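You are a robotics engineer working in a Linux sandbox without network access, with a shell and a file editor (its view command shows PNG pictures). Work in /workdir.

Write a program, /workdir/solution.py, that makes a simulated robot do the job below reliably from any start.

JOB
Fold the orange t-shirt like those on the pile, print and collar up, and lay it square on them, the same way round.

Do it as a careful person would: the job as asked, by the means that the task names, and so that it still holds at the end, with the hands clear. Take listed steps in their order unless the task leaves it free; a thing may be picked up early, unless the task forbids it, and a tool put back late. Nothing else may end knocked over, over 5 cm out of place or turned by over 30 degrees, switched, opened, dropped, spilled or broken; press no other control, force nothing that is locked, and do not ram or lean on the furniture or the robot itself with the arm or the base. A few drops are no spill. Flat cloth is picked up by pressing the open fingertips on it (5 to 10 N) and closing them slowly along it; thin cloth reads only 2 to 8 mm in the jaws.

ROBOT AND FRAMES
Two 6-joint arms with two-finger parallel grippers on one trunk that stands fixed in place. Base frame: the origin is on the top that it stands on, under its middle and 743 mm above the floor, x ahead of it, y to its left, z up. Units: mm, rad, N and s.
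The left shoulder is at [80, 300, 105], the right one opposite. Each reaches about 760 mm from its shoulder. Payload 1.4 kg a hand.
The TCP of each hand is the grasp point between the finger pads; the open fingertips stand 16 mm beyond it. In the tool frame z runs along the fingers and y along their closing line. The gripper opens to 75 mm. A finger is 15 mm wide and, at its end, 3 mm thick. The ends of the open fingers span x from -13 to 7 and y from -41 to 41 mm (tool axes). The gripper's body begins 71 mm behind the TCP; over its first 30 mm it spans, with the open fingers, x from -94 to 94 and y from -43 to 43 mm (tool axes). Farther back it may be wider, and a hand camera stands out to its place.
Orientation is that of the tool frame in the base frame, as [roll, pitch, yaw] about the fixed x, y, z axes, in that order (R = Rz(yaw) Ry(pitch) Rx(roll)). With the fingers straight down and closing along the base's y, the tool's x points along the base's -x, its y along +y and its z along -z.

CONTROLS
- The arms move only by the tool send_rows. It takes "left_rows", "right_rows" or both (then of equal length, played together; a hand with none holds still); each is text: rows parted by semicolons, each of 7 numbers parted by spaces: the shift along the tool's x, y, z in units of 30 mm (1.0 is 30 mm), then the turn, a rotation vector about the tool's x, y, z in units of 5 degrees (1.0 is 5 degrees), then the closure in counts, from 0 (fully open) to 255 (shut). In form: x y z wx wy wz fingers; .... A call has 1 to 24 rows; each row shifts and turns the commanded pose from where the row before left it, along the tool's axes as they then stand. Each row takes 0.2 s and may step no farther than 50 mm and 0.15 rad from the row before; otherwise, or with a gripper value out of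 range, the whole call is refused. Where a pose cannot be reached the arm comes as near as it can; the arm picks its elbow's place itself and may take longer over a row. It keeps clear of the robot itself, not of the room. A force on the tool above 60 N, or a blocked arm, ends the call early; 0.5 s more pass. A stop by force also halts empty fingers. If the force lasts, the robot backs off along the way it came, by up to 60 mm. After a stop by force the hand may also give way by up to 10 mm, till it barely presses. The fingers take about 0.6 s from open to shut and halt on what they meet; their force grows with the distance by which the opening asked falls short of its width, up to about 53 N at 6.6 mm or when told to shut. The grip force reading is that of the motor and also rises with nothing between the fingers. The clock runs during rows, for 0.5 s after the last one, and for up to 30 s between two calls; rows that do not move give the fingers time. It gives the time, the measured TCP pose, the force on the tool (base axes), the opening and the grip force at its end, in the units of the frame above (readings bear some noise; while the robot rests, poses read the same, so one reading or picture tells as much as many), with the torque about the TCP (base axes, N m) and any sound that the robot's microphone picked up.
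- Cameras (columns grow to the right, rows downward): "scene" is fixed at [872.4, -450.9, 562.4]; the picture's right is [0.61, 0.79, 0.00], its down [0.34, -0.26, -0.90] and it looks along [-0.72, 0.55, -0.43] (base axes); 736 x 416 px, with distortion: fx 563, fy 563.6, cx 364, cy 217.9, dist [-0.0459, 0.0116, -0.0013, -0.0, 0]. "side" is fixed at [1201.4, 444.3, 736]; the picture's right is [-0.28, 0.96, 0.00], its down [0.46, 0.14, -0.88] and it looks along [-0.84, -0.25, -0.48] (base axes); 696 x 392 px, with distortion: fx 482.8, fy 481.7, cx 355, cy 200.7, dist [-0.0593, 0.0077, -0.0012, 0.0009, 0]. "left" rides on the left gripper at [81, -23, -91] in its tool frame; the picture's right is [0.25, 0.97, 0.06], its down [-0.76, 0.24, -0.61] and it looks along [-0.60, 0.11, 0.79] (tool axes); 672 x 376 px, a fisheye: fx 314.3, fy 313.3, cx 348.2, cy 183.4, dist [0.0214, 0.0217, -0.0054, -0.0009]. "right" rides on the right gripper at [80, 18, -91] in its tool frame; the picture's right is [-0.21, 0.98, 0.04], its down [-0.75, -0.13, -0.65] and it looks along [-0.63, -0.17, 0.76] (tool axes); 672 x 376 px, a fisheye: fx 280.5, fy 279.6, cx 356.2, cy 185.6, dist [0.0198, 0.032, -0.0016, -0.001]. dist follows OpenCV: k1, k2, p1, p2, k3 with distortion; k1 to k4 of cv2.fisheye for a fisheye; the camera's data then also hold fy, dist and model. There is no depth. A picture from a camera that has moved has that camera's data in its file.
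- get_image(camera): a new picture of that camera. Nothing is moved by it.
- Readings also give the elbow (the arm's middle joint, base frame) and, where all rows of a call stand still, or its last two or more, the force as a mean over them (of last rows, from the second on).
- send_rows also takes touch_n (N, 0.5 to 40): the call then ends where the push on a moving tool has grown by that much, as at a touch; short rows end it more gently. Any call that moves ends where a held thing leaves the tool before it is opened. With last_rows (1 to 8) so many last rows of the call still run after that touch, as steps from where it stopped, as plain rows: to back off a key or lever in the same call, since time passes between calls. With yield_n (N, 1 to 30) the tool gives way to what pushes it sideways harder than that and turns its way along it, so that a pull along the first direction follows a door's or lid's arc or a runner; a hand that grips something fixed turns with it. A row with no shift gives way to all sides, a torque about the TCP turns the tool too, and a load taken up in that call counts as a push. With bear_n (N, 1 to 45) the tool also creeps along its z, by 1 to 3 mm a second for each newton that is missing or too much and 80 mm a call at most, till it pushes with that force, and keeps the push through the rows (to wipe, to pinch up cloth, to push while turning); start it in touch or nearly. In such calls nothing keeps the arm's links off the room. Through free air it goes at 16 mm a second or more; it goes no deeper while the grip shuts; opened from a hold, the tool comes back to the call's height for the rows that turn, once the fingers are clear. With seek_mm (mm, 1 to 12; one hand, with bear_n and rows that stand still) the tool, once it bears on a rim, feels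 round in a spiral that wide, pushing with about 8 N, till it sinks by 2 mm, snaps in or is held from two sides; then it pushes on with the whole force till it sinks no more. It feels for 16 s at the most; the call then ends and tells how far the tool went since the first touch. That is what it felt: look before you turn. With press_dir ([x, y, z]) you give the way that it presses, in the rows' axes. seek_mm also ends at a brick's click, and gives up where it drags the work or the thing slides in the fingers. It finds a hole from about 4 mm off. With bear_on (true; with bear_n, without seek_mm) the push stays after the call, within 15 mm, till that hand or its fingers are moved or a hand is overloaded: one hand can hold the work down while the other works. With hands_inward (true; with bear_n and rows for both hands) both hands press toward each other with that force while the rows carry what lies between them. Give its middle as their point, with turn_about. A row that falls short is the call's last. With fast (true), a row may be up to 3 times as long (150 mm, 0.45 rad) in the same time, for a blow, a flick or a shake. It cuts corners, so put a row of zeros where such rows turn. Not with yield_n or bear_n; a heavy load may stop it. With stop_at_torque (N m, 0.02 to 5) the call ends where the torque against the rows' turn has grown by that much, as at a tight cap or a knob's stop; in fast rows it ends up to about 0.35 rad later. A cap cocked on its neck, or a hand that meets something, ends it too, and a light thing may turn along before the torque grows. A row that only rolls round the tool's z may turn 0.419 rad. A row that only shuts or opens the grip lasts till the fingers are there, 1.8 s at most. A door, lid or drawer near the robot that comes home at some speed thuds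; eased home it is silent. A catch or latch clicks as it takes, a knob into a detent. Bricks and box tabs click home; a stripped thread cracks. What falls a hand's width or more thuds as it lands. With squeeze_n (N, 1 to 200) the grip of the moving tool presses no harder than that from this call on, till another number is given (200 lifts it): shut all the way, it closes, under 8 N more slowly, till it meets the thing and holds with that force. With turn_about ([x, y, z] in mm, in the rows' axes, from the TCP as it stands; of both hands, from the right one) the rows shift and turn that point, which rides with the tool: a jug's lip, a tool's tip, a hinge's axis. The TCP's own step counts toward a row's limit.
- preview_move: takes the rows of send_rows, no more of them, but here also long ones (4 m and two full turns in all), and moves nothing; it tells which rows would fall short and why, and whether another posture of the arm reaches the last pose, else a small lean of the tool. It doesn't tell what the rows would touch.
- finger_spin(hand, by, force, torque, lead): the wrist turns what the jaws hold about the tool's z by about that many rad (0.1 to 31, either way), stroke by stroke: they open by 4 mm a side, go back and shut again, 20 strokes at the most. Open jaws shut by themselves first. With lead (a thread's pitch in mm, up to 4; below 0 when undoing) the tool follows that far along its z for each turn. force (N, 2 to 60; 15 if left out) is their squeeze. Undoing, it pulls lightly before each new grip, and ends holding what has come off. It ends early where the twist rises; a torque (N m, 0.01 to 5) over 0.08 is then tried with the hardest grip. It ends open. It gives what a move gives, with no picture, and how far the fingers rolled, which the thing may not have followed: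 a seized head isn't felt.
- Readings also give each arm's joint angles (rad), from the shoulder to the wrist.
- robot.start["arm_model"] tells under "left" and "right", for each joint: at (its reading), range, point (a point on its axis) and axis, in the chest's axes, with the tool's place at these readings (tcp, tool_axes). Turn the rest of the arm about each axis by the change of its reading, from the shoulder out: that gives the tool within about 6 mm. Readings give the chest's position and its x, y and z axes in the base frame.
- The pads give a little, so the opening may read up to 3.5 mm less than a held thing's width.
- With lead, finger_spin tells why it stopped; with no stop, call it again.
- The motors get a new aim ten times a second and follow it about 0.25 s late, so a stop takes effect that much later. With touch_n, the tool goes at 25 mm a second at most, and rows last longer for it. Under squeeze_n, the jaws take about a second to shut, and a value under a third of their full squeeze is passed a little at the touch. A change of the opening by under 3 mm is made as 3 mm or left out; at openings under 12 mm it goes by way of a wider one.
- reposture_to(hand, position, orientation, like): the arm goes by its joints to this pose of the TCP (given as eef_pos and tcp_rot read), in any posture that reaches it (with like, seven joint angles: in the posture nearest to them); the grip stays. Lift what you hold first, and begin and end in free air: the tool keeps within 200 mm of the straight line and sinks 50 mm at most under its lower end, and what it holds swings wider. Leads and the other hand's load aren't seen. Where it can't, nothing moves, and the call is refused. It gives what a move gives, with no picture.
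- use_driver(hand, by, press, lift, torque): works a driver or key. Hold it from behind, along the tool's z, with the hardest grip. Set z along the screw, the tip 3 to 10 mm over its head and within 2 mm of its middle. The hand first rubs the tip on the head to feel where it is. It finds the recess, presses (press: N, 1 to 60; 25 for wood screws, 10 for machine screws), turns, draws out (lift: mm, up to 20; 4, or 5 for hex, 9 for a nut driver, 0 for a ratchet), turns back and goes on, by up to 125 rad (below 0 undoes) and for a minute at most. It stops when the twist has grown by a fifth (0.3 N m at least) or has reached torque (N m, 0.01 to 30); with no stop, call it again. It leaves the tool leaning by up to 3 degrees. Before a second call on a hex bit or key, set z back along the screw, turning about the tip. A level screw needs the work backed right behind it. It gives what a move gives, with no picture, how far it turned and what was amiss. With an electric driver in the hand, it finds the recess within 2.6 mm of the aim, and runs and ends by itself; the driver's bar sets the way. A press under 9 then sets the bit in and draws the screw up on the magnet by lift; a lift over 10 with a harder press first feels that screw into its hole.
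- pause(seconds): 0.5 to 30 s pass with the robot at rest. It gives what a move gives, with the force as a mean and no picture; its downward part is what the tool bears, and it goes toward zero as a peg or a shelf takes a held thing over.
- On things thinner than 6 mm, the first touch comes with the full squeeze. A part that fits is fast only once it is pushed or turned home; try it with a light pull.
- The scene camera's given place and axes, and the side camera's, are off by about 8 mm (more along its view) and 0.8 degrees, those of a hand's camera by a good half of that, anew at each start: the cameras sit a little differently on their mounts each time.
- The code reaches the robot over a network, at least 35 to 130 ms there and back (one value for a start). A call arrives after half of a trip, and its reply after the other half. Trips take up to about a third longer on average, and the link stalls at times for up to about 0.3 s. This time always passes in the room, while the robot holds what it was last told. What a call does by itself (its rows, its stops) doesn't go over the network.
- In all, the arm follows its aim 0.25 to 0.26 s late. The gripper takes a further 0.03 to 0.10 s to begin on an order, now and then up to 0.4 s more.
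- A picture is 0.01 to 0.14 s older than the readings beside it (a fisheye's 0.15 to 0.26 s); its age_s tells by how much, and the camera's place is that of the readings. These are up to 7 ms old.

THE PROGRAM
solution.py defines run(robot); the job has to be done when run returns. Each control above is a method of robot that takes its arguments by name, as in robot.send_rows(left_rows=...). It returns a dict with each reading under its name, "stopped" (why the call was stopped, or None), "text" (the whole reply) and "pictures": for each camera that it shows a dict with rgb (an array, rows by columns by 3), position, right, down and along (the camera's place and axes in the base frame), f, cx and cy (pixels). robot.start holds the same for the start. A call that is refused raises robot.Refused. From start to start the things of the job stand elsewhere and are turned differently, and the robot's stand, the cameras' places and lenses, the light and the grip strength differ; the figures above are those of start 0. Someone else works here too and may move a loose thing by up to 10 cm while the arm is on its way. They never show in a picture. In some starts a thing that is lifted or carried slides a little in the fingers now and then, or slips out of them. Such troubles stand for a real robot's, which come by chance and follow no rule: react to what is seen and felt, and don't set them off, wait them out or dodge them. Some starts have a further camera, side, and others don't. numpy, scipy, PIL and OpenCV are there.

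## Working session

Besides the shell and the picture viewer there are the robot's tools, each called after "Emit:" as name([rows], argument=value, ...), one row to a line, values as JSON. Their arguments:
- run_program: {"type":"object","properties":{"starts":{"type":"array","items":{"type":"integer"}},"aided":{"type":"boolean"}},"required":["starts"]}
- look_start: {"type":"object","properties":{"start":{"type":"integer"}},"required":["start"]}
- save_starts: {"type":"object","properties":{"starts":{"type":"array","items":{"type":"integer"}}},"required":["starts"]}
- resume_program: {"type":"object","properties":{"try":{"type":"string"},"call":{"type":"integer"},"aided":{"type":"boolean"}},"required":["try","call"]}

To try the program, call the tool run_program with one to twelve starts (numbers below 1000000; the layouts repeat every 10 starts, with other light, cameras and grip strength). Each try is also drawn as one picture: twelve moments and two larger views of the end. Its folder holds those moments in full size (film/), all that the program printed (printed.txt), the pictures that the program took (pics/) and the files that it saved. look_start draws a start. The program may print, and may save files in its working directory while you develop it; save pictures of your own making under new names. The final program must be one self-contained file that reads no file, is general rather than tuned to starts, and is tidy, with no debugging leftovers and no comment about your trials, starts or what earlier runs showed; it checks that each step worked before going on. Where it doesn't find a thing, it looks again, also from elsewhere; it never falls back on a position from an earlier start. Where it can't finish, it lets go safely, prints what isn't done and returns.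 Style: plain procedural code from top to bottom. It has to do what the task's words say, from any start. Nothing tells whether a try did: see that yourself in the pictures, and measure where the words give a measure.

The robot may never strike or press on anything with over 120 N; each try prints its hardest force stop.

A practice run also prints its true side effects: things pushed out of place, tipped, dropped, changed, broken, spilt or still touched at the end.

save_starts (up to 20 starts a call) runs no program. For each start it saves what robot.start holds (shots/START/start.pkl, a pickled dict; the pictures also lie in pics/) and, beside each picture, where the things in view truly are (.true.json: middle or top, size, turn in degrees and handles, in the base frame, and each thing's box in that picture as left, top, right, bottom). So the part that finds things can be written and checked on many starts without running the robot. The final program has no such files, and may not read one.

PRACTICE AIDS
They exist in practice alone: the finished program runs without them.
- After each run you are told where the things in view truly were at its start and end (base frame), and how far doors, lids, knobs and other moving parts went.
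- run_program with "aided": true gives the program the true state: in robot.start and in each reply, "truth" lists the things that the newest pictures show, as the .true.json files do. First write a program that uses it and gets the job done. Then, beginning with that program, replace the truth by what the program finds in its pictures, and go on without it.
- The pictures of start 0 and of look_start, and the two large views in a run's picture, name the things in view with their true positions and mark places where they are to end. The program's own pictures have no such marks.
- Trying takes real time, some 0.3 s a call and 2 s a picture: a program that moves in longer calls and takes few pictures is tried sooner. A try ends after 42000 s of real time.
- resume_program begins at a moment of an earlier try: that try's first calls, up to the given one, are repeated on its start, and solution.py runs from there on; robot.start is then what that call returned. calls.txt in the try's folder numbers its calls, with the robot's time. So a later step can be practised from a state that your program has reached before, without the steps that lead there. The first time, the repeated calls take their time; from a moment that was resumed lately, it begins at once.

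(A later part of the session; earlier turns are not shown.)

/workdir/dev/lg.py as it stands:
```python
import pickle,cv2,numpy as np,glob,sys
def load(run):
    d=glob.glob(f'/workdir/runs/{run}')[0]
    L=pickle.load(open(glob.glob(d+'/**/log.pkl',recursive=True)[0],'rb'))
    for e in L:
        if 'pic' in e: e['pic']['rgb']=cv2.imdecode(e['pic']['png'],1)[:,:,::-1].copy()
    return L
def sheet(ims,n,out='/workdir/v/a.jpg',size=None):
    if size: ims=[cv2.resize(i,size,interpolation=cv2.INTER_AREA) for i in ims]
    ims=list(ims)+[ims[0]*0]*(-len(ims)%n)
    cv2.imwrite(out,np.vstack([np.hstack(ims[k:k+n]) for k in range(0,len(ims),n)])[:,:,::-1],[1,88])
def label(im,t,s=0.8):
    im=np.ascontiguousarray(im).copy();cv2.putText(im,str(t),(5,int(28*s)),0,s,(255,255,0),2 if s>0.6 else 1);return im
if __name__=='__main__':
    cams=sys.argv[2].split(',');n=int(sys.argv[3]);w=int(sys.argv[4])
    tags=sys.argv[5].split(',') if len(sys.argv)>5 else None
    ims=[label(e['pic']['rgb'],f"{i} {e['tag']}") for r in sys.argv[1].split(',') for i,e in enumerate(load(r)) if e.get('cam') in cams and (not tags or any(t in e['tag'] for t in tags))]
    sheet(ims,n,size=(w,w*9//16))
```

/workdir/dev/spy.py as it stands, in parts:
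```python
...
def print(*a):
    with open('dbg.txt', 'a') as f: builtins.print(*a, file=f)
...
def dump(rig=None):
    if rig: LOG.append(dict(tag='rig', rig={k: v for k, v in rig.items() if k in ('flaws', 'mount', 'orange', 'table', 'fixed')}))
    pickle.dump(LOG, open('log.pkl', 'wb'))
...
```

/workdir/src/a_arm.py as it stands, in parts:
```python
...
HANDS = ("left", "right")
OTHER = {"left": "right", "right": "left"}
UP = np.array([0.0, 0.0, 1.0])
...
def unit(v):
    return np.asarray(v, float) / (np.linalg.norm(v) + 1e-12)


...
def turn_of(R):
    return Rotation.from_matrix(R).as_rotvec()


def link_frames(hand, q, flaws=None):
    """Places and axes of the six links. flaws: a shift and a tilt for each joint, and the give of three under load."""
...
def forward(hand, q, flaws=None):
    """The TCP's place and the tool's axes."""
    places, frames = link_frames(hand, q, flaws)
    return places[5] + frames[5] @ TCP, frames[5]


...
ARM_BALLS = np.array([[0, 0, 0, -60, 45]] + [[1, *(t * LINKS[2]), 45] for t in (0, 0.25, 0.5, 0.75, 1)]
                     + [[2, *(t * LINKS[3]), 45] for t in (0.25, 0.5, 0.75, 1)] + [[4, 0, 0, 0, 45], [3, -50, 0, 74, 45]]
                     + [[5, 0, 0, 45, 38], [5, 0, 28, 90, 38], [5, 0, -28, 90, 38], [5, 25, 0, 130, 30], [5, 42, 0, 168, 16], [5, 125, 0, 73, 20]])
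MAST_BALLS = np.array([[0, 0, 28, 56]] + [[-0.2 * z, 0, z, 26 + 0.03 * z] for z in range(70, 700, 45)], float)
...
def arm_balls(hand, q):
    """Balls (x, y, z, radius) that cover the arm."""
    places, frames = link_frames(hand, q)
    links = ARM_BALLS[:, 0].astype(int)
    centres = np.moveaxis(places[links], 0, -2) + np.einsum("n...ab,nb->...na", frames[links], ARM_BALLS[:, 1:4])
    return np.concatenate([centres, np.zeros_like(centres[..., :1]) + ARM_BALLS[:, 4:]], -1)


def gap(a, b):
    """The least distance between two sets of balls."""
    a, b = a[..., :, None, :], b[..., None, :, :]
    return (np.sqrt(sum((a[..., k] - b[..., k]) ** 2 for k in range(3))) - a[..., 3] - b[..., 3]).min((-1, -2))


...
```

Emit:
run_program(starts=[4,14,24,34], aided=true)

```text
start 4: the program ran to its end; ended at 66 s after 803 calls; force stops 0; side effects: none; picture: runs/019_start4/film.png
truly, at the start (base frame, mm): orange club t-shirt middle [327.0, -59.0, -1.0], its own corners (two of the hem, then the upper outer ends) [[504.0, -242.0, -1.0], [205.0, -282.0, -1.0], [86.0, 11.0, 0.0], [542.0, 72.0, 0.0]], the middle of its top edge [304.0, 120.0, -1.0], 100% lying open; shirt basket middle [671.0, 164.0, 30.0], turned 9.0 degrees; folded club t-shirt middle [671.0, -139.0, 38.0]; folded club t-shirt middle [666.0, -138.0, 19.0]; shirt board middle [667.0, -137.0, 3.0], turned 31.0 degrees
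truly, at the end (base frame, mm): orange club t-shirt middle [327.0, -59.0, -1.0], its own corners (two of the hem, then the upper outer ends) [[504.0, -242.0, -1.0], [205.0, -282.0, -1.0], [86.0, 11.0, 0.0], [542.0, 72.0, 0.0]], the middle of its top edge [304.0, 120.0, -1.0], 100% lying open; folded club t-shirt middle [671.0, -139.0, 38.0]; shirt basket middle [671.0, 164.0, 30.0], turned 9.0 degrees; folded club t-shirt middle [666.0, -138.0, 19.0]; shirt board middle [667.0, -137.0, 3.0], turned 31.0 degrees

start 14: the program ran to its end; ended at 57 s after 803 calls; force stops 0; side effects: none; picture: runs/019_start14/film.png
truly, at the start (base frame, mm): orange club t-shirt middle [327.0, -59.0, -1.0], its own corners (two of the hem, then the upper outer ends) [[504.0, -242.0, -1.0], [205.0, -282.0, -1.0], [86.0, 11.0, 0.0], [542.0, 72.0, 0.0]], the middle of its top edge [304.0, 120.0, -1.0], 100% lying open; shirt basket middle [671.0, 164.0, 30.0], turned 9.0 degrees; folded club t-shirt middle [671.0, -139.0, 38.0]; folded club t-shirt middle [666.0, -138.0, 19.0]; shirt board middle [667.0, -137.0, 3.0], turned 31.0 degrees
truly, at the end (base frame, mm): orange club t-shirt middle [327.0, -59.0, -1.0], its own corners (two of the hem, then the upper outer ends) [[504.0, -242.0, -1.0], [205.0, -282.0, -1.0], [86.0, 11.0, 0.0], [542.0, 72.0, 0.0]], the middle of its top edge [304.0, 120.0, -1.0], 100% lying open; shirt basket middle [671.0, 164.0, 30.0], turned 9.0 degrees; folded club t-shirt middle [671.0, -139.0, 38.0]; folded club t-shirt middle [666.0, -138.0, 19.0]; shirt board middle [667.0, -137.0, 3.0], turned 31.0 degrees

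start 24: the program ran to its end; ended at 132 s after 803 calls; force stops 0; side effects: none; picture: runs/019_start24/film.png
truly, at the start (base frame, mm): orange club t-shirt middle [327.0, -59.0, -1.0], its own corners (two of the hem, then the upper outer ends) [[504.0, -242.0, -1.0], [205.0, -282.0, -1.0], [86.0, 11.0, 0.0], [542.0, 72.0, 0.0]], the middle of its top edge [304.0, 120.0, -1.0], 100% lying open; shirt basket middle [671.0, 164.0, 30.0], turned 9.0 degrees; folded club t-shirt middle [671.0, -139.0, 38.0]; folded club t-shirt middle [666.0, -138.0, 19.0]; shirt board middle [667.0, -137.0, 3.0], turned 31.0 degrees
truly, at the end (base frame, mm): orange club t-shirt middle [327.0, -59.0, -1.0], its own corners (two of the hem, then the upper outer ends) [[504.0, -242.0, -1.0], [205.0, -282.0, -1.0], [86.0, 11.0, 0.0], [542.0, 72.0, 0.0]], the middle of its top edge [304.0, 120.0, -1.0], 100% lying open; shirt basket middle [671.0, 164.0, 30.0], turned 9.0 degrees; folded club t-shirt middle [671.0, -139.0, 38.0]; folded club t-shirt middle [666.0, -138.0, 19.0]; shirt board middle [667.0, -137.0, 3.0], turned 31.0 degrees

start 34: the program ran to its end; ended at 73 s after 803 calls; force stops 0; side effects: none; picture: runs/019_start34/film.png
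truly, at the start (base frame, mm): orange club t-shirt middle [327.0, -59.0, -1.0], its own corners (two of the hem, then the upper outer ends) [[504.0, -242.0, -1.0], [205.0, -282.0, -1.0], [86.0, 11.0, 0.0], [542.0, 72.0, 0.0]], the middle of its top edge [304.0, 120.0, -1.0], 100% lying open; shirt basket middle [671.0, 164.0, 30.0], turned 9.0 degrees; folded club t-shirt middle [671.0, -139.0, 38.0]; folded club t-shirt middle [666.0, -138.0, 19.0]; shirt board middle [667.0, -137.0, 3.0], turned 31.0 degrees
truly, at the end (base frame, mm): orange club t-shirt middle [327.0, -59.0, -1.0], its own corners (two of the hem, then the upper outer ends) [[504.0, -242.0, -1.0], [205.0, -282.0, -1.0], [86.0, 11.0, 0.0], [542.0, 72.0, 0.0]], the middle of its top edge [304.0, 120.0, -1.0], 100% lying open; folded club t-shirt middle [671.0, -139.0, 38.0]; shirt basket middle [671.0, 164.0, 30.0], turned 9.0 degrees; folded club t-shirt middle [666.0, -138.0, 19.0]; shirt board middle [667.0, -137.0, 3.0], turned 31.0 degrees
```

```bash
cd /workdir/dev; cat > g2.py <<'E'
from off import *
import collections
S=pickle.load(open('guard_in.pkl','rb'));O={}
for f in glob.glob('/workdir/runs/019_*/guard.pkl'): O.update(pickle.load(open(f,'rb')))
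D=[]
for i,t in sorted(O.items()):
    kind,h,way,qo=S[i]
    rows=[int(r) for l in re.findall(r"fall short: row ([\d, ]+)",t) for r in l.split(',') if r.strip()]
    D.append((i,kind,min(rows)-9 if rows else 16,tuple(sorted(set(re.findall(r"would meet ([a-z' ]+)",t))))))
if __name__=='__main__':
    for i in (0,1,2,2500,2501): print(O[i][:700],'\n')
    print(collections.Counter((d[1],d[3]) for d in D))
    for kind in ('low','any','mast'):
      for w in (0,2):
        g=[]
        for i,k,r,_ in D:
            if k==kind and 0<r<16 and i%3==w:
                _,h,way,qo=S[i];g.append(gap(arm_balls(h,way[r-1]),MAST_BALLS if k=='mast' else arm_balls(OTHER[h],qo)))
        print(kind,w,len(g),sum(d[1]==kind and d[2]<=0 for d in D),sum(d[1]==kind and d[2]==16 for d in D),np.percentile(g,[0,1,10,50,90,99,100]))
E
python g2.py
```

```text
every row is in reach 

every row is in reach 

every row is in reach 

left hand would fall short: row 23, 24 (row 23: the arm would meet the robot's body; short by 8.0 mm and 0.0 rad; no clear posture reaches the last pose from here; it does with the tool turned by [-0.244, 0.087, 0.0] rad about the base axes) 

right hand would fall short: row 19, 20, 21, 22, 23, 24 (row 19: the arm would meet the robot's body; short by 8.0 mm and 0.0 rad; no clear posture reaches the last pose from here) 

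Counter({('low', ('the other arm',)): 1087, ('mast', ("the robot's body",)): 691, ('low', ()): 613, ('any', ('the other arm',)): 538, ('any', ()): 162, ('mast', ()): 109})
low 0 353 0 613 [-21.36 -19.31 -11.18   3.15  16.15  27.88  29.03]
low 2 372 0 613 [-22.88 -17.99  -9.97   1.47  18.53  28.09  33.73]
any 0 179 1 162 [-19.48 -17.92  -9.     6.82  24.66  51.27  67.74]
any 2 176 1 162 [-22.22 -18.4  -10.01   5.78  27.94  51.67  67.94]
mast 0 231 0 109 [-20.76 -18.05 -11.24   2.97  16.93  25.1   28.23]
mast 2 230 0 109 [-20.12 -17.96  -9.93   1.74  18.35  25.92  28.09]
```

```bash
cd /workdir/dev; cat > g3.py <<'E'
from g2 import *
def dataset(kinds):
    Q={h:[] for h in HANDS};Y=[];H=[]
    for i,k,r,_ in D:
        if k in kinds and r>0:
            _,h,way,qo=S[i];Q[h].append((way[r-1]+way[r])/2 if r<16 else way[15]);Q[OTHER[h]].append(qo);Y.append(r<16);H.append(h)
    return {h:link_frames(h,np.array(q)) for h,q in Q.items()},np.array(Y),np.array(H)
F,Y,_=dataset(('low','any'))
def world(F,B):
    l=B[:,0].astype(int);R=np.moveaxis(F[1][l],0,1);return np.moveaxis(F[0][l],0,1)+np.einsum('snab,nb->sna',R,B[:,1:4]),R
def gaps(B,jac=False):
    (a,Ra),(b,Rb)=world(F['left'],B),world(F['right'],B);n=len(B);s=np.arange(len(a))
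    d=np.sqrt(sum((a[:,:,None,k]-b[:,None,:,k])**2 for k in range(3)))-B[:,None,4]-B[None,:,4]
    i,j=np.unravel_index(d.reshape(len(a),-1).argmin(1),(n,n));g=d[s,i,j]
    if not jac: return g,i,j
    u=a[s,i]-b[s,j];u/=np.linalg.norm(u,axis=1,keepdims=True);J=np.zeros((len(a),n,4))
    J[s,i,:3]+=np.einsum('sa,sab->sb',u,Ra[s,i]);J[s,j,:3]-=np.einsum('sa,sab->sb',u,Rb[s,j]);J[s,i,3]-=1;J[s,j,3]-=1
    return g,J.reshape(len(a),-1)
def fit(B,it=60,gaps=gaps,Y=Y):
    B=B.astype(float).copy()
    for k in range(it):
        g,J=gaps(B,True);m=Y|(g<0);w=m/(1+(g/8)**2)**.25;Jw=J*w[:,None]
        B[:,1:]-=np.linalg.solve(Jw.T@Jw+3*np.eye(J.shape[1]),Jw.T@(g*w)).reshape(-1,4)*.7
    return B
def report(B,gaps=gaps,Y=Y):
    g,i,j=gaps(B);print('boundary',np.percentile(g[Y],[0,1,10,50,90,99,100]),'free',np.percentile(g[~Y],[0,1,10]))
    print(np.c_[B.round(),np.bincount(np.r_[i[Y],j[Y]],minlength=len(B))].astype(int).tolist())
if __name__=='__main__':
    B=np.r_[ARM_BALLS[4:],[[3,0,0,0,40],[3,0,0,37,40],[3,40,0,74,30],[5,0,0,130,25],[5,44,0,90,30],[5,44,25,150,15],[5,44,-25,150,15]]]
    B=fit(B,120);report(B);pickle.dump(B,open('B.pkl','wb'))
E
time python g3.py
```

```text
boundary [-25.82 -14.55  -7.1    0.37   8.74  19.54  30.77] free [-20.74 -11.68  -2.98]
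[[1, 12, -3, 130, 38, 60], [1, -7, -2, 219, 54, 49], [2, -57, 0, 10, 85, 84], [2, -57, 0, 121, 35, 21], [2, -58, 0, 192, 37, 65], [2, -58, 1, 238, 50, 253], [4, -3, 0, 6, 34, 160], [3, -63, 0, 72, 37, 1298], [5, -51, 5, 62, 7, 82], [5, -41, 48, 112, 8, 169], [5, -41, -49, 106, 9, 206], [5, 12, 17, 119, 0, 5], [5, 39, -18, 190, 8, 65], [5, 133, -2, 57, 16, 155], [3, 0, 0, 0, 40, 0], [3, -8, 0, 19, 48, 304], [3, 42, -8, 67, 10, 14], [5, -46, 4, 111, 4, 73], [5, 50, 0, 41, 12, 11], [5, 42, 51, 134, 9, 88], [5, 60, -45, 127, 10, 86]]
real	0m1.836s
user	0m3.332s
sys	0m0.167s
```

```bash
cd /workdir/dev; cat > g4.py <<'E'
from g3 import *
rng=np.random.default_rng(0)
B0=np.array([[1,0,0,130,40],[1,0,0,200,45],[1,0,0,264,50],[2,-60,0,10,50],[2,-60,0,65,45],[2,-60,0,120,37],[2,-60,0,180,37],[2,-60,0,240,48],[3,-8,0,25,45],[3,-60,0,62,30],[3,-60,0,86,30],[3,-60,15,74,30],[3,-60,-15,74,30],[4,0,0,0,34],
 [5,0,0,45,35],[5,-25,32,95,22],[5,-25,-32,95,22],[5,30,32,95,22],[5,30,-32,95,22],[5,25,35,130,18],[5,25,-35,130,18],[5,42,28,175,10],[5,42,-28,175,10],[5,130,0,62,18],[5,85,0,50,10]],float)
def loss(B):
    g=gaps(B)[0];return (np.abs(g*(Y|(g<0)))**1.7).mean()
best=fit(B0,60);print(loss(best));report(best)
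t0=time.time()
while time.time()-t0<100:
    B=best.copy();k=rng.choice(len(B),4,replace=False);B[k,1:]=B0[k,1:]+rng.normal(0,[10,10,10,3],(4,4))
    B=fit(B,20)
    if loss(B)<loss(best): best=B
print(loss(best));report(best);pickle.dump(best,open('B.pkl','wb'))
E
time python g4.py
```

```text
11.888888154418622
boundary [-20.49 -11.5   -5.24   0.     7.61  17.33  37.5 ] free [-20.71 -12.24  -2.64]
[[1, -1, -1, 110, 40, 51], [1, -10, 1, 201, 49, 32], [1, -4, -2, 249, 56, 29], [2, -56, -1, 10, 83, 79], [2, -59, -18, 48, 50, 7], [2, -60, 1, 133, 35, 31], [2, -54, -1, 198, 37, 66], [2, -59, 0, 241, 48, 219], [3, -4, 1, 15, 48, 258], [3, -65, 1, 54, 32, 423], [3, -69, -3, 86, 28, 504], [3, -83, 19, 82, 13, 222], [3, -80, -20, 73, 15, 186], [4, -2, 0, -8, 31, 99], [5, -3, 0, 20, 31, 120], [5, -45, 42, 108, 9, 219], [5, -44, -39, 105, 12, 239], [5, 40, 56, 107, 7, 53], [5, 41, -53, 108, 7, 83], [5, 12, 44, 138, 6, 41], [5, 8, -40, 151, 3, 46], [5, 48, 31, 175, 8, 56], [5, 47, -30, 173, 6, 47], [5, 134, 4, 57, 14, 128], [5, 84, -12, 36, 4, 10]]
8.030174337192003
boundary [-23.89 -10.11  -4.67   0.08   5.6   12.37  37.55] free [-23.62  -8.05  -1.48]
[[1, 3, -1, 111, 38, 52], [1, -6, 0, 208, 49, 41], [1, -9, 1, 263, 58, 23], [2, -55, 22, 21, 61, 36], [2, -48, -37, 23, 48, 41], [2, -64, 0, 131, 36, 33], [2, -54, -1, 198, 37, 72], [2, -60, 1, 241, 48, 286], [3, -5, 0, 19, 46, 234], [3, -67, 1, 53, 30, 431], [3, -70, -4, 85, 27, 491], [3, -83, 17, 86, 13, 275], [3, -90, -28, 68, 3, 136], [4, -5, 1, 4, 33, 183], [5, -51, 7, 71, 8, 84], [5, -46, 44, 108, 8, 159], [5, -45, -42, 112, 9, 186], [5, 40, 56, 108, 6, 46], [5, -9, -53, 99, 4, 47], [5, -9, 46, 125, 7, 56], [5, 46, -51, 113, 6, 54], [5, 47, 29, 176, 8, 48], [5, 34, -34, 176, 6, 62], [5, 139, 24, 57, 7, 93], [5, 130, -28, 55,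 8, 79]]
real	1m41.695s
user	3m13.051s
sys	0m8.739s
```

```bash
cd /workdir/dev; cat > g5.py <<'E'
from g3 import *
M=[[0,0,0,-60,45],[1,0,0,0,45],[1,0,0,60,42],[1,0,0,120,41],[1,-5,0,200,50],[1,-5,0,264,57],[2,-55,0,15,76],[2,-60,0,80,45],[2,-60,0,135,37],[2,-58,0,195,38],[2,-60,0,242,48],[3,-5,0,18,47],[3,-66,0,54,32],[3,-70,0,85,29],[4,0,0,0,35],[5,0,0,50,38]]
Pp=[[3,-82,19,78,14],[5,133,18,57,13],[5,-42,39,106,13],[5,37,48,108,13],[5,-5,32,112,21],[5,25,32,145,11],[5,43,29,175,8]]
B=np.array(M+[[l,x,s*y,z,r] for l,x,y,z,r in Pp for s in (1,-1)],float);report(B)
Fm,Ym,Hm=dataset(('mast',));A=np.where((Hm=='left')[:,None,None],world(Fm['left'],B)[0],world(Fm['right'],B)[0])
def mast(x): return np.array([[x[0],0,x[1],x[2]],[x[7],0,x[8],x[9]]]+[[x[3]+x[4]*z,0,z,x[5]+x[6]*z] for z in range(100,700,40)])
def mg(x): return gap(np.concatenate([A,A[...,:1]*0+B[:,4:]],-1),mast(x))
x=least_squares(lambda x:mg(x)*(Ym|(mg(x)<0)),[0,20,56,0,-.2,26,.03,0,60,40],loss='soft_l1',f_scale=4).x;print(x,np.percentile(mg(x)[Ym],[0,1,10,50,90,99,100]),np.percentile(mg(x)[~Ym],[0,10]))
E
python g5.py; grep -n "balls\[\|balls(.*)\[\|b\[:" ../src/*.py
```

```text
boundary [-32.51 -22.48 -10.22  -2.06   4.23  11.06  16.9 ] free [-36.16 -27.48 -21.2 ]
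[[0, 0, 0, -60, 45, 0], [1, 0, 0, 0, 45, 2], [1, 0, 0, 60, 42, 10], [1, 0, 0, 120, 41, 44], [1, -5, 0, 200, 50, 40], [1, -5, 0, 264, 57, 22], [2, -55, 0, 15, 76, 70], [2, -60, 0, 80, 45, 8], [2, -60, 0, 135, 37, 35], [2, -58, 0, 195, 38, 71], [2, -60, 0, 242, 48, 227], [3, -5, 0, 18, 47, 206], [3, -66, 0, 54, 32, 393], [3, -70, 0, 85, 29, 482], [4, 0, 0, 0, 35, 124], [5, 0, 0, 50, 38, 135], [3, -82, 19, 78, 14, 144], [3, -82, -19, 78, 14, 176], [5, 133, 18, 57, 13, 95], [5, 133, -18, 57, 13, 85], [5, -42, 39, 106, 13, 224], [5, -42, -39, 106, 13, 219], [5, 37, 48, 108, 13, 60], [5, 37, -48, 108, 13, 77], [5, -5, 32, 112, 21, 74], [5, -5, -32, 112, 21, 61], [5, 25, 32, 145, 11, 24], [5, 25, -32, 145, 11, 31], [5, 43, 29, 175, 8, 48], [5, 43, -29, 175, 8, 61]]
[-1.88 27.96 52.06 54.57 -0.47  3.61  0.08  0.87 73.69 31.01] [-34.06 -25.19  -7.29   0.39   5.83  11.31  13.6 ] [-13.47  -3.02]
../src/a_arm.py:175:    return np.minimum(gap(balls[..., 5:, :], STAND_BALLS), gap(balls[..., -8:, :], balls[..., :4, :]))
../src/b_cam.py:72:    balls = [MAST_BALLS] + [arm_balls(hand, q)[:-8 if hand == view["camera"] else None] for hand, q in joints.items()]
../src/c_move.py:127:    return -(balls[..., :2] @ rig["room"][:, :2].T + rig["room"][:, 2] + balls[..., 3:]).max((-1, -2))
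../src/c_move.py:133:    return room_gap(rig, np.r_[balls, [[*balls[-5:-3, :3].mean(0), 135]]])
../src/c_move.py:153:        room = min(gap(balls, others) - 40, gap(balls[-6:], balls[:3]) - 30, rolling_gap(rig, hand, q),
../src/c_move.py:154:                   (balls[-6:, 2] - balls[-6:, 3]).min() - TRAVEL_HEIGHT)
../src/d_find.py:86:    rims = balls[:, None, :2] + (balls[:, None, 3:] + 25) * heading(np.arange(16) * np.pi / 8).T
../src/e_grip.py:30:    beside, over = sample(PLAN, rig["free"], balls[..., :2], -50), balls[..., 2] - rig["table"] - OBSTACLE_HEIGHT
../src/e_grip.py:31:    return (np.where((beside > 0) & (over > 0), np.hypot(beside, over), np.maximum(beside, over)) - balls[..., 3]).min(-1)
../src/e_grip.py:36:    wrist = balls[..., [-9, -8, -7, -6, -1], :]
../src/e_grip.py:38:    tight = np.minimum.reduce([own_gap(balls) - 35, low - 15, obstacle_gap(rig, balls[..., -9:, :]) - 18])
../src/e_grip.py:52:    return costs[order], axes[best[order]], balls[order, :, 7:]
../src/e_grip.py:64:            total = np.add.outer(*costs) + (np.minimum(gap(balls[0][:, None], balls[1][None]).min(-1) - 40, 0) / 20) ** 2
../src/e_grip.py:83:        if min(obstacle_gap(rig, b[:, -9:]).min() for b in balls) > 0 and (len(balls) == 1 or gap(*balls).min() > 12) and within_reach(rig, ways):
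```

```bash
cd /workdir/dev; python maps.py 018:34,11,18 7 280 fold top=50 half=250; grep -h -A2 "fold seen" ../runs/018_start{4,14,24,11,21,8,18,28,2,7}/dbg.txt | grep edges
```

```text
    edges [[-95, -91, -89, -87, -91], [151, 151, 151, 227, 157]]
    edges [[-89, -89, -87, -85, -89], [89, 85, 85, 81, 79]]
    edges [[-143, -147, -147, -225, -143], [151, 151, 151, 227, 155]]
    edges [[-129, -135, -135, -213, -127], [103, 97, 89, 83, 77]]
    edges [[-89, -91, -87, -85, -87], [153, 151, 151, 227, 155]]
    edges [[-89, -89, -87, -85, -87], [87, 83, 73, 71, 67]]
    edges [[-151, -151, -153, -225, -153], [91, 83, 73, 71, 71]]
    edges [[-89, -91, -87, -87, -85], [95, 87, 77, 73, 69]]
    edges [[-151, -151, -151, -227, -155], [83, 81, 77, 75, 75]]
    edges [[-119, -127, -135, -223, -123], [107, 103, 93, 83, 75]]
    edges [[-153, -151, -151, -227, -153], [81, 81, 77, 77, 77]]
    edges [[-139, -143, -143, -211, -137], [87, 85, 85, 85, 81]]
    edges [[-151, -151, -151, -225, -153], [79, 79, 77, 75, 77]]
    edges [[-85, -83, -81, -77, -77], [77, 77, 79, 77, 79]]
    edges [[-153, -151, -149, -231, -149], [81, 77, 69, 67, 61]]
    edges [[-89, -85, -79, -73, -75], [87, 83, 73, 69, 65]]
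    edges [[-85, -85, -79, -77, -73], [153, 153, 149, 229, 153]]
    edges [[-69, -79, -81, -79, -75], [17, 83, 77, 77, 75]]
    edges [[-93, -89, -81, -79, -79], [151, 151, 153, 227, 155]]
    edges [[-95, -91, -81, -79, -81], [95, 89, 83, 77, 73]]
```

View /workdir/v/a.jpg

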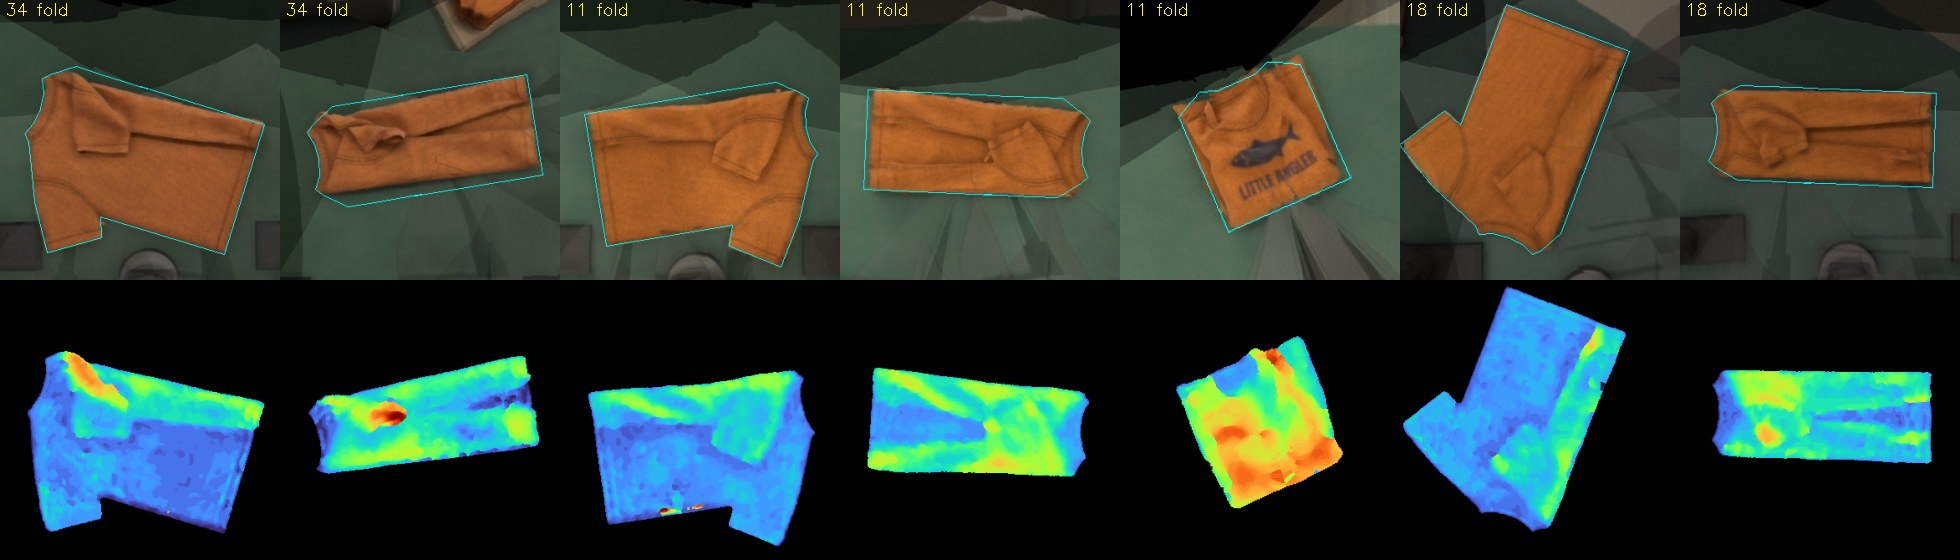

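```bash
cd /workdir/dev; cat > L.sh <<'E'
# L.sh RUN START [from-pattern] [lines]
sed -n "/${3:-variant}/,\$p" /workdir/runs/$1_start$2/dbg.txt | grep -v "None \['stops so far" | sed 's/array//g;s/np.float64//g;s/out of reach, approached as far as the arm can//g;s/  */ /g;s/\. / /g;s/(\[/[/g;s/\])/]/g' | cut -c1-${W:-220} | head -${4:-40}
E
for s in 14 21 8; do echo "#### $s"; sh L.sh 018 $s "CHECKPOINT flat" 200 | grep -v "^best\|^slide True\|choose 0.0 limit 4\|edges" | sed '/CHECKPOINT strip/,$d' | grep -A3 "False\|NOTE" | head -14; done; python maps.py 018:14,21,8,2,7 10 198 "flat,fold,slid" h=0 half=280
```

```text
#### 14
NOTE 103 send_rows stopped in row 4 (right hand): the held thing left the tool; the commanded pose is now the measured one ['stopped in row 4 (right hand): the held thing left the tool; the commanded pose is now the meas
== lead False call 103 clock 120.3 real 205
 left [441.6 75.7 57.4] off [0 0 0.] q [-0.59 0.44 1.48 0.9 0.1 1.25] F [1.9, -1.6, -0.4] w 2.2
 right [ 369.7 -190.8 19.6] off [0 0 0.] q [ 0.52 0.16 2.04 0.72 0.13 -1.06] F [0.8, 0.7, 0.5] w 0.0
== fold seen call 121 clock 136.8 real 238
#### 21
== pinch False call 146 clock 188.5 real 464
 right [132.1 -35.6 -1.8] off [-1.2 14 11.5] q [1.28 0.05 2.21 0.68 0.07 0.49] F [0.0, -0.5, 7.4] w 1.8
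 left [253.6 210.4 -8.8] off [-1.8 2 2.4] q [-0.58 -0.03 2.32 0.88 0.04 1.14] F [-1.6, -0.3, 3.0] w 0.0
== fold seen call 160 clock 204.0 real 497
#### 8
== pinch False call 145 clock 177.8 real 420
 left [442.2 185.7 -1.5] off [16.4 -5.3 19.2] q [-0.32 0.52 1.6 1.01 0.2 1.71] F [-0.3, -0.2, 8.7] w 2.4
 right [399.7 -84.2 -6.3] off [ 9.8 -1.8 17.3] q [ 0.71 0.74 1.3 1.19 0.13 -1.02] F [2.1, -0.5, 5.7] w 0.0
== fold seen call 159 clock 192.7 real 453
```

View /workdir/v/a.jpg

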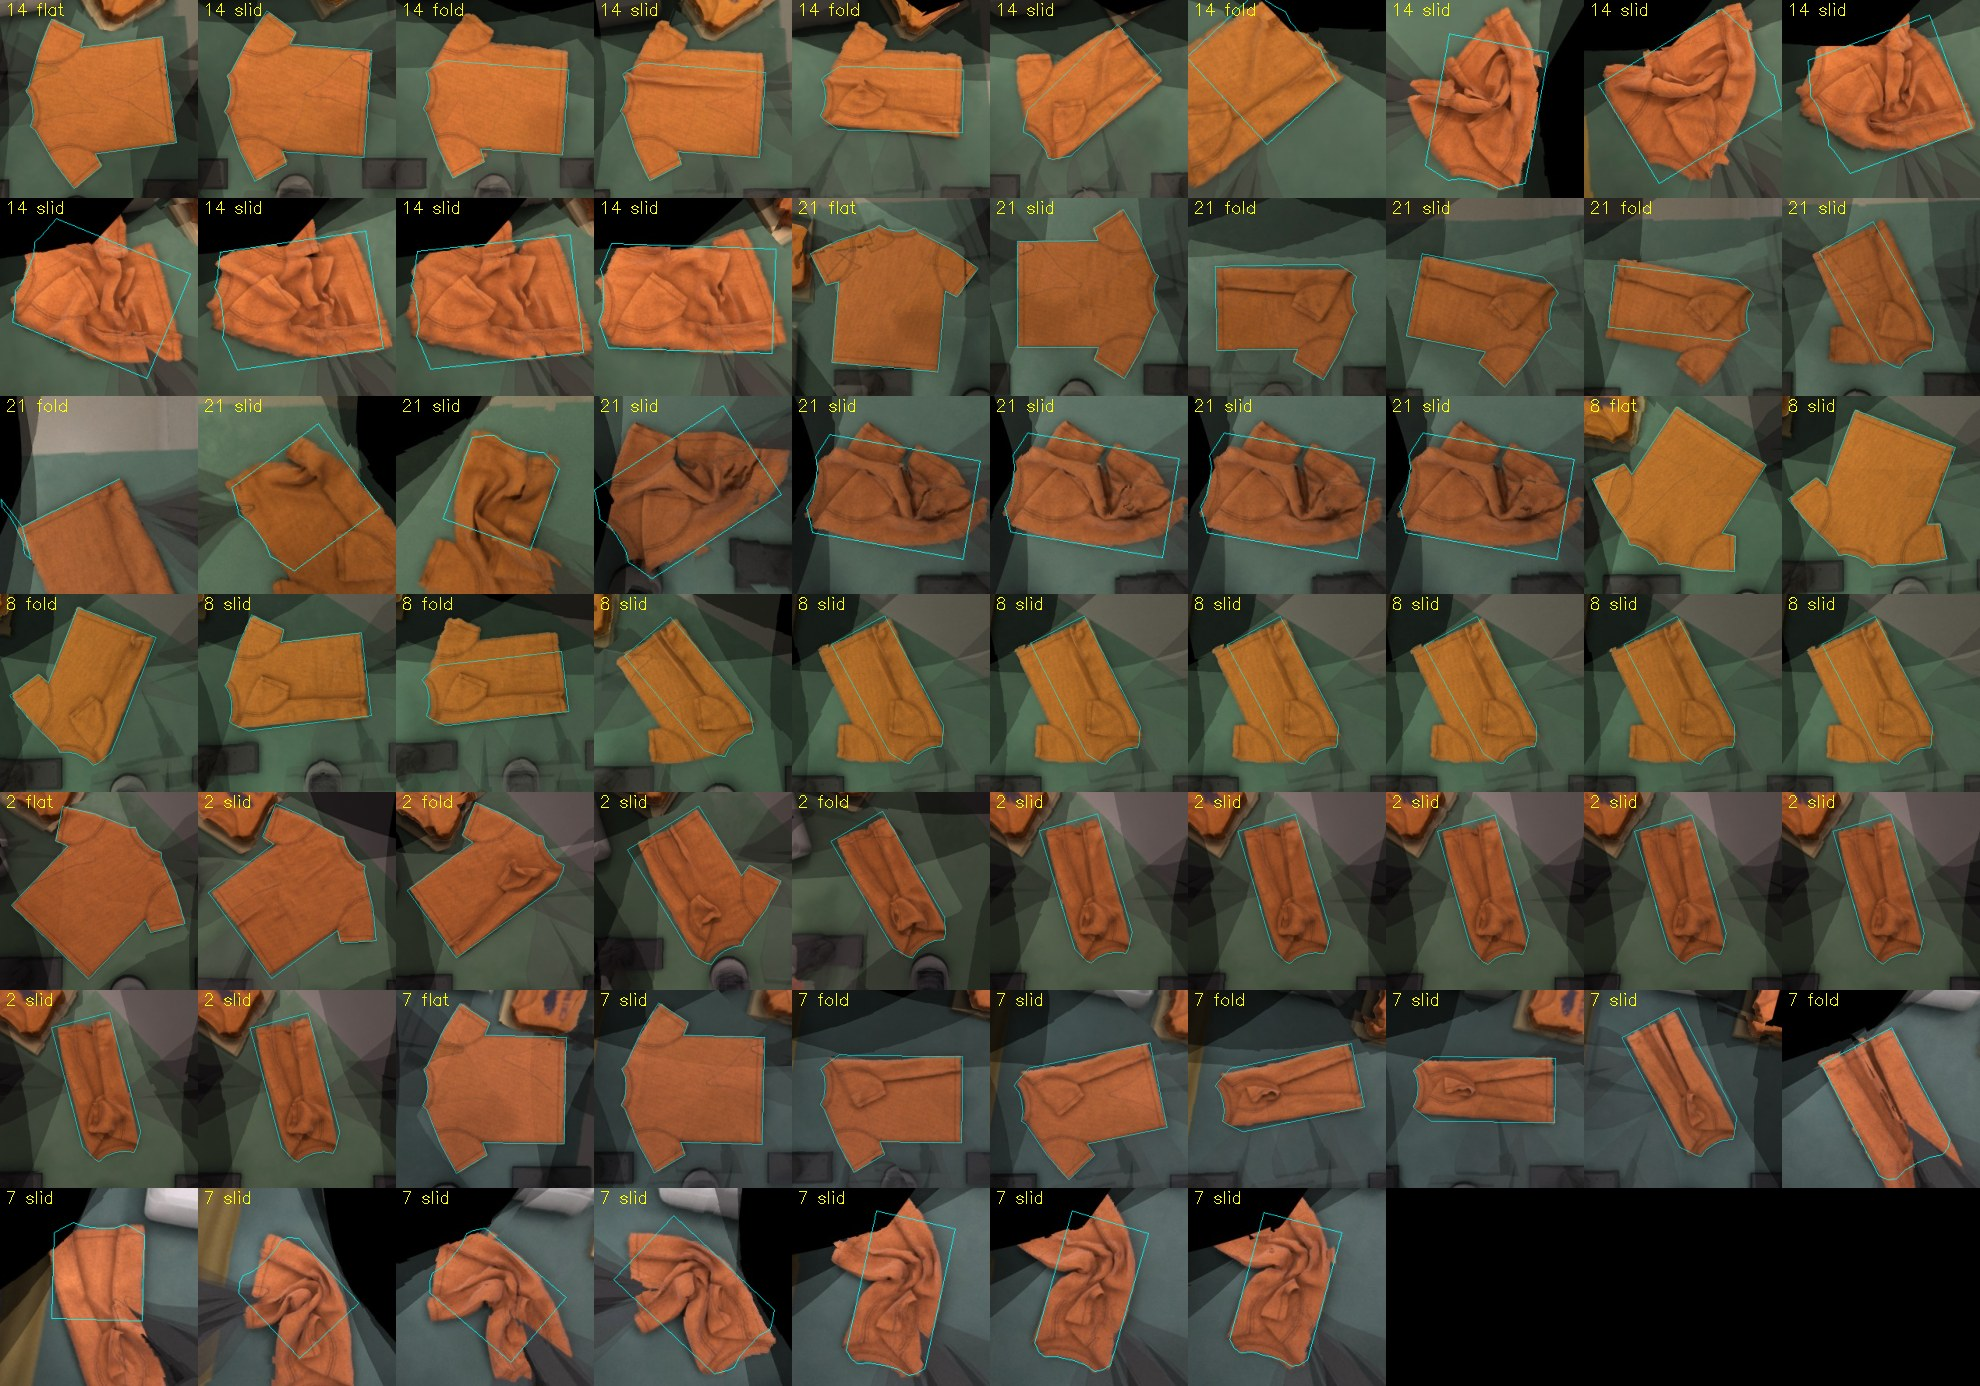

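```bash
cd /workdir/dev; cat > t19.py <<'E'
from off import *
num=lambda s:np.array([float(x) for x in s.split()])
for s in sys.argv[2].split(','):
    t=open(f'/workdir/runs/{sys.argv[1]}_start{s}/dbg.txt').read().split('CHECKPOINT strip')[0]
    for k,part in enumerate(t.split('== pinch')[1:]):
        rows=re.findall(r'(left|right) \[([^\]]*)\] off \[[^\]]*\] q \[([^\]]*)\]',part)
        if len(rows)<6: continue
        o=f'{s} fold{k}'
        for a,b in ((rows[0],rows[4]),(rows[1],rows[5])):
            d=np.r_[unit((num(b[1])-num(a[1]))[:2]),0];F=np.array([d,np.cross(UP,d),UP]);R0,R=forward(a[0],num(a[2]))[1],forward(b[0],num(b[2]))[1]
            sg=np.sign(R0[:,1]@d);o+=f' | y0 {F@R0[:,1]*sg} z0 {F@R0[:,2]} rot {F@turn_of(R@R0.T)}'
        print(o.replace('  ',' '),re.search(r'edges (.*)',part).group(1).replace(' ',''))
E
python t19.py 018 4,24,34,11,18,28,2,7
```

```text
4 fold0 | y0 [ 0.88 -0.47 -0.07] z0 [-0.05 0.06 -1. ] rot [0.07 0.96 0.09] | y0 [ 1.  0.05 -0.03] z0 [-0.03 -0.02 -1. ] rot [ 0.01 0.97 -0.02] [[-95,-91,-89,-87,-91],[151,151,151,227,157]]
4 fold1 | y0 [ 0.82 0.57 -0.07] z0 [ 0.21 -0.41 -0.89] rot [-0.12 0.66 0.06] | y0 [ 1.  0.06 -0.01] z0 [ 0.  -0.18 -0.98] rot [0.1 0.57 0.05] [[-89,-89,-87,-85,-89],[89,85,85,81,79]]
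24 fold0 | y0 [ 0.87 -0.48 -0.07] z0 [-0.05 0.06 -1. ] rot [0.05 0.95 0.1 ] | y0 [ 1.  0.05 -0.04] z0 [-0.04 -0.01 -1. ] rot [ 0.  0.96 -0.01] [[-89,-91,-87,-85,-87],[153,151,151,227,155]]
24 fold1 | y0 [ 0.62 0.78 -0.09] z0 [ 0.29 -0.33 -0.9 ] rot [-0.14 0.63 0.05] | y0 [ 1.  0.07 -0.01] z0 [ 0.01 -0.18 -0.98] rot [0.09 0.59 0.04] [[-89,-89,-87,-85,-87],[87,83,73,71,67]]
34 fold0 | y0 [ 0.88 -0.47 -0.08] z0 [-0.07 0.06 -1. ] rot [0.03 0.94 0.11] | y0 [ 0.95 0.32 -0.02] z0 [-0.01 -0.02 -1. ] rot [ 0.05 0.98 -0.01] [[-93,-85,-79,-73,-79],[149,151,151,227,155]]
34 fold1 | y0 [ 0.6  0.8 -0.08] z0 [-0.02 -0.09 -1. ] rot [-0.23 0.55 0.1 ] | y0 [ 0.81 0.58 -0.01] z0 [-0.01 -0.01 -1. ] rot [ 0.13 0.53 -0.06] [[-89,-87,-79,-75,-75],[73,71,67,63,63]]
11 fold0 | y0 [ 0.66 0.75 -0.02] z0 [-0.02 -0.01 -1. ] rot [-0.09 1.03 -0.07] | y0 [1.  0.05 0.01] z0 [ 0.01 0.02 -1. ] rot [-0.01 0.98 0.01] [[-151,-151,-153,-225,-153],[91,83,73,71,71]]
11 fold1 | y0 [ 0.82 -0.57 -0.04] z0 [ 0.2  0.34 -0.92] rot [ 0.12 0.79 -0.1 ] | y0 [ 1.  0.03 -0.03] z0 [-0.03 0.18 -0.98] rot [-0.05 0.5 -0.06] [[-89,-91,-87,-87,-85],[95,87,77,73,69]]
18 fold0 | y0 [ 0.86 0.51 -0.05] z0 [ 0.05 -0.19 -0.98] rot [ 0.02 0.95 -0.02] | y0 [ 0.95 0.32 -0.04] z0 [ 0.15 -0.53 -0.83] rot [-0.13 0.74 0.2 ] [[-151,-151,-151,-225,-153],[79,79,77,75,77]]
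18 fold1 | y0 [ 0.84 -0.54 -0.05] z0 [ 0.06 0.19 -0.98] rot [0.01 0.93 0.04] | y0 [ 0.94 0.35 -0.02] z0 [-0.01 -0.03 -1. ] rot [ 0.02 0.96 -0.01] [[-85,-83,-81,-77,-77],[77,77,79,77,79]]
28 fold0 | y0 [ 0.66 0.75 -0.04] z0 [ 0.1 -0.15 -0.98] rot [ 0.  0.95 -0.02] | y0 [ 1.  0.07 -0.03] z0 [-0.02 -0.17 -0.98] rot [-0.18 0.52 0.22] [[-153,-151,-149,-231,-149],[81,77,69,67,61]]
28 fold1 | y0 [ 0.96 -0.26 -0.04] z0 [-0.04 0.01 -1. ] rot [ 0.05 0.99 -0.03] | y0 [ 1.  0.04 -0.01] z0 [ 0.  -0.39 -0.92] rot [0.03 0.98 0.02] [[-89,-85,-79,-73,-75],[87,83,73,69,65]]
2 fold0 | y0 [ 0.89 -0.46 0.04] z0 [ 0.3  0.5 -0.81] rot [ 0.06 0.53 -0.05] | y0 [ 1.  0.03 -0.01] z0 [-0.02 0.21 -0.98] rot [0.05 0.97 0.01] [[-85,-85,-79,-77,-73],[153,153,149,229,153]]
2 fold1 | y0 [ 0.81 0.59 -0.02] z0 [ 0.11 -0.19 -0.98] rot [-0.2  0.64 0.13] | y0 [ 1.  0.09 -0.03] z0 [-0.01 -0.19 -0.98] rot [0.  0.97 0.01] [[-69,-79,-81,-79,-75],[17,83,77,77,75]]
7 fold0 | y0 [ 0.86 -0.51 -0.02] z0 [-0.01 0.03 -1. ] rot [0.  0.99 0.03] | y0 [ 1.  -0.02 0.01] z0 [ 0.01 -0.03 -1. ] rot [0.01 0.98 0. ] [[-93,-89,-81,-79,-79],[151,151,153,227,155]]
7 fold1 | y0 [ 0.65 0.76 -0.05] z0 [ 0.12 -0.17 -0.98] rot [-0.08 0.76 0.05] | y0 [ 1.  -0.03 -0.04] z0 [-0.03 0.23 -0.97] rot [ 0.08 0.55 -0.1 ] [[-95,-91,-81,-79,-81],[95,89,83,77,73]]
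```

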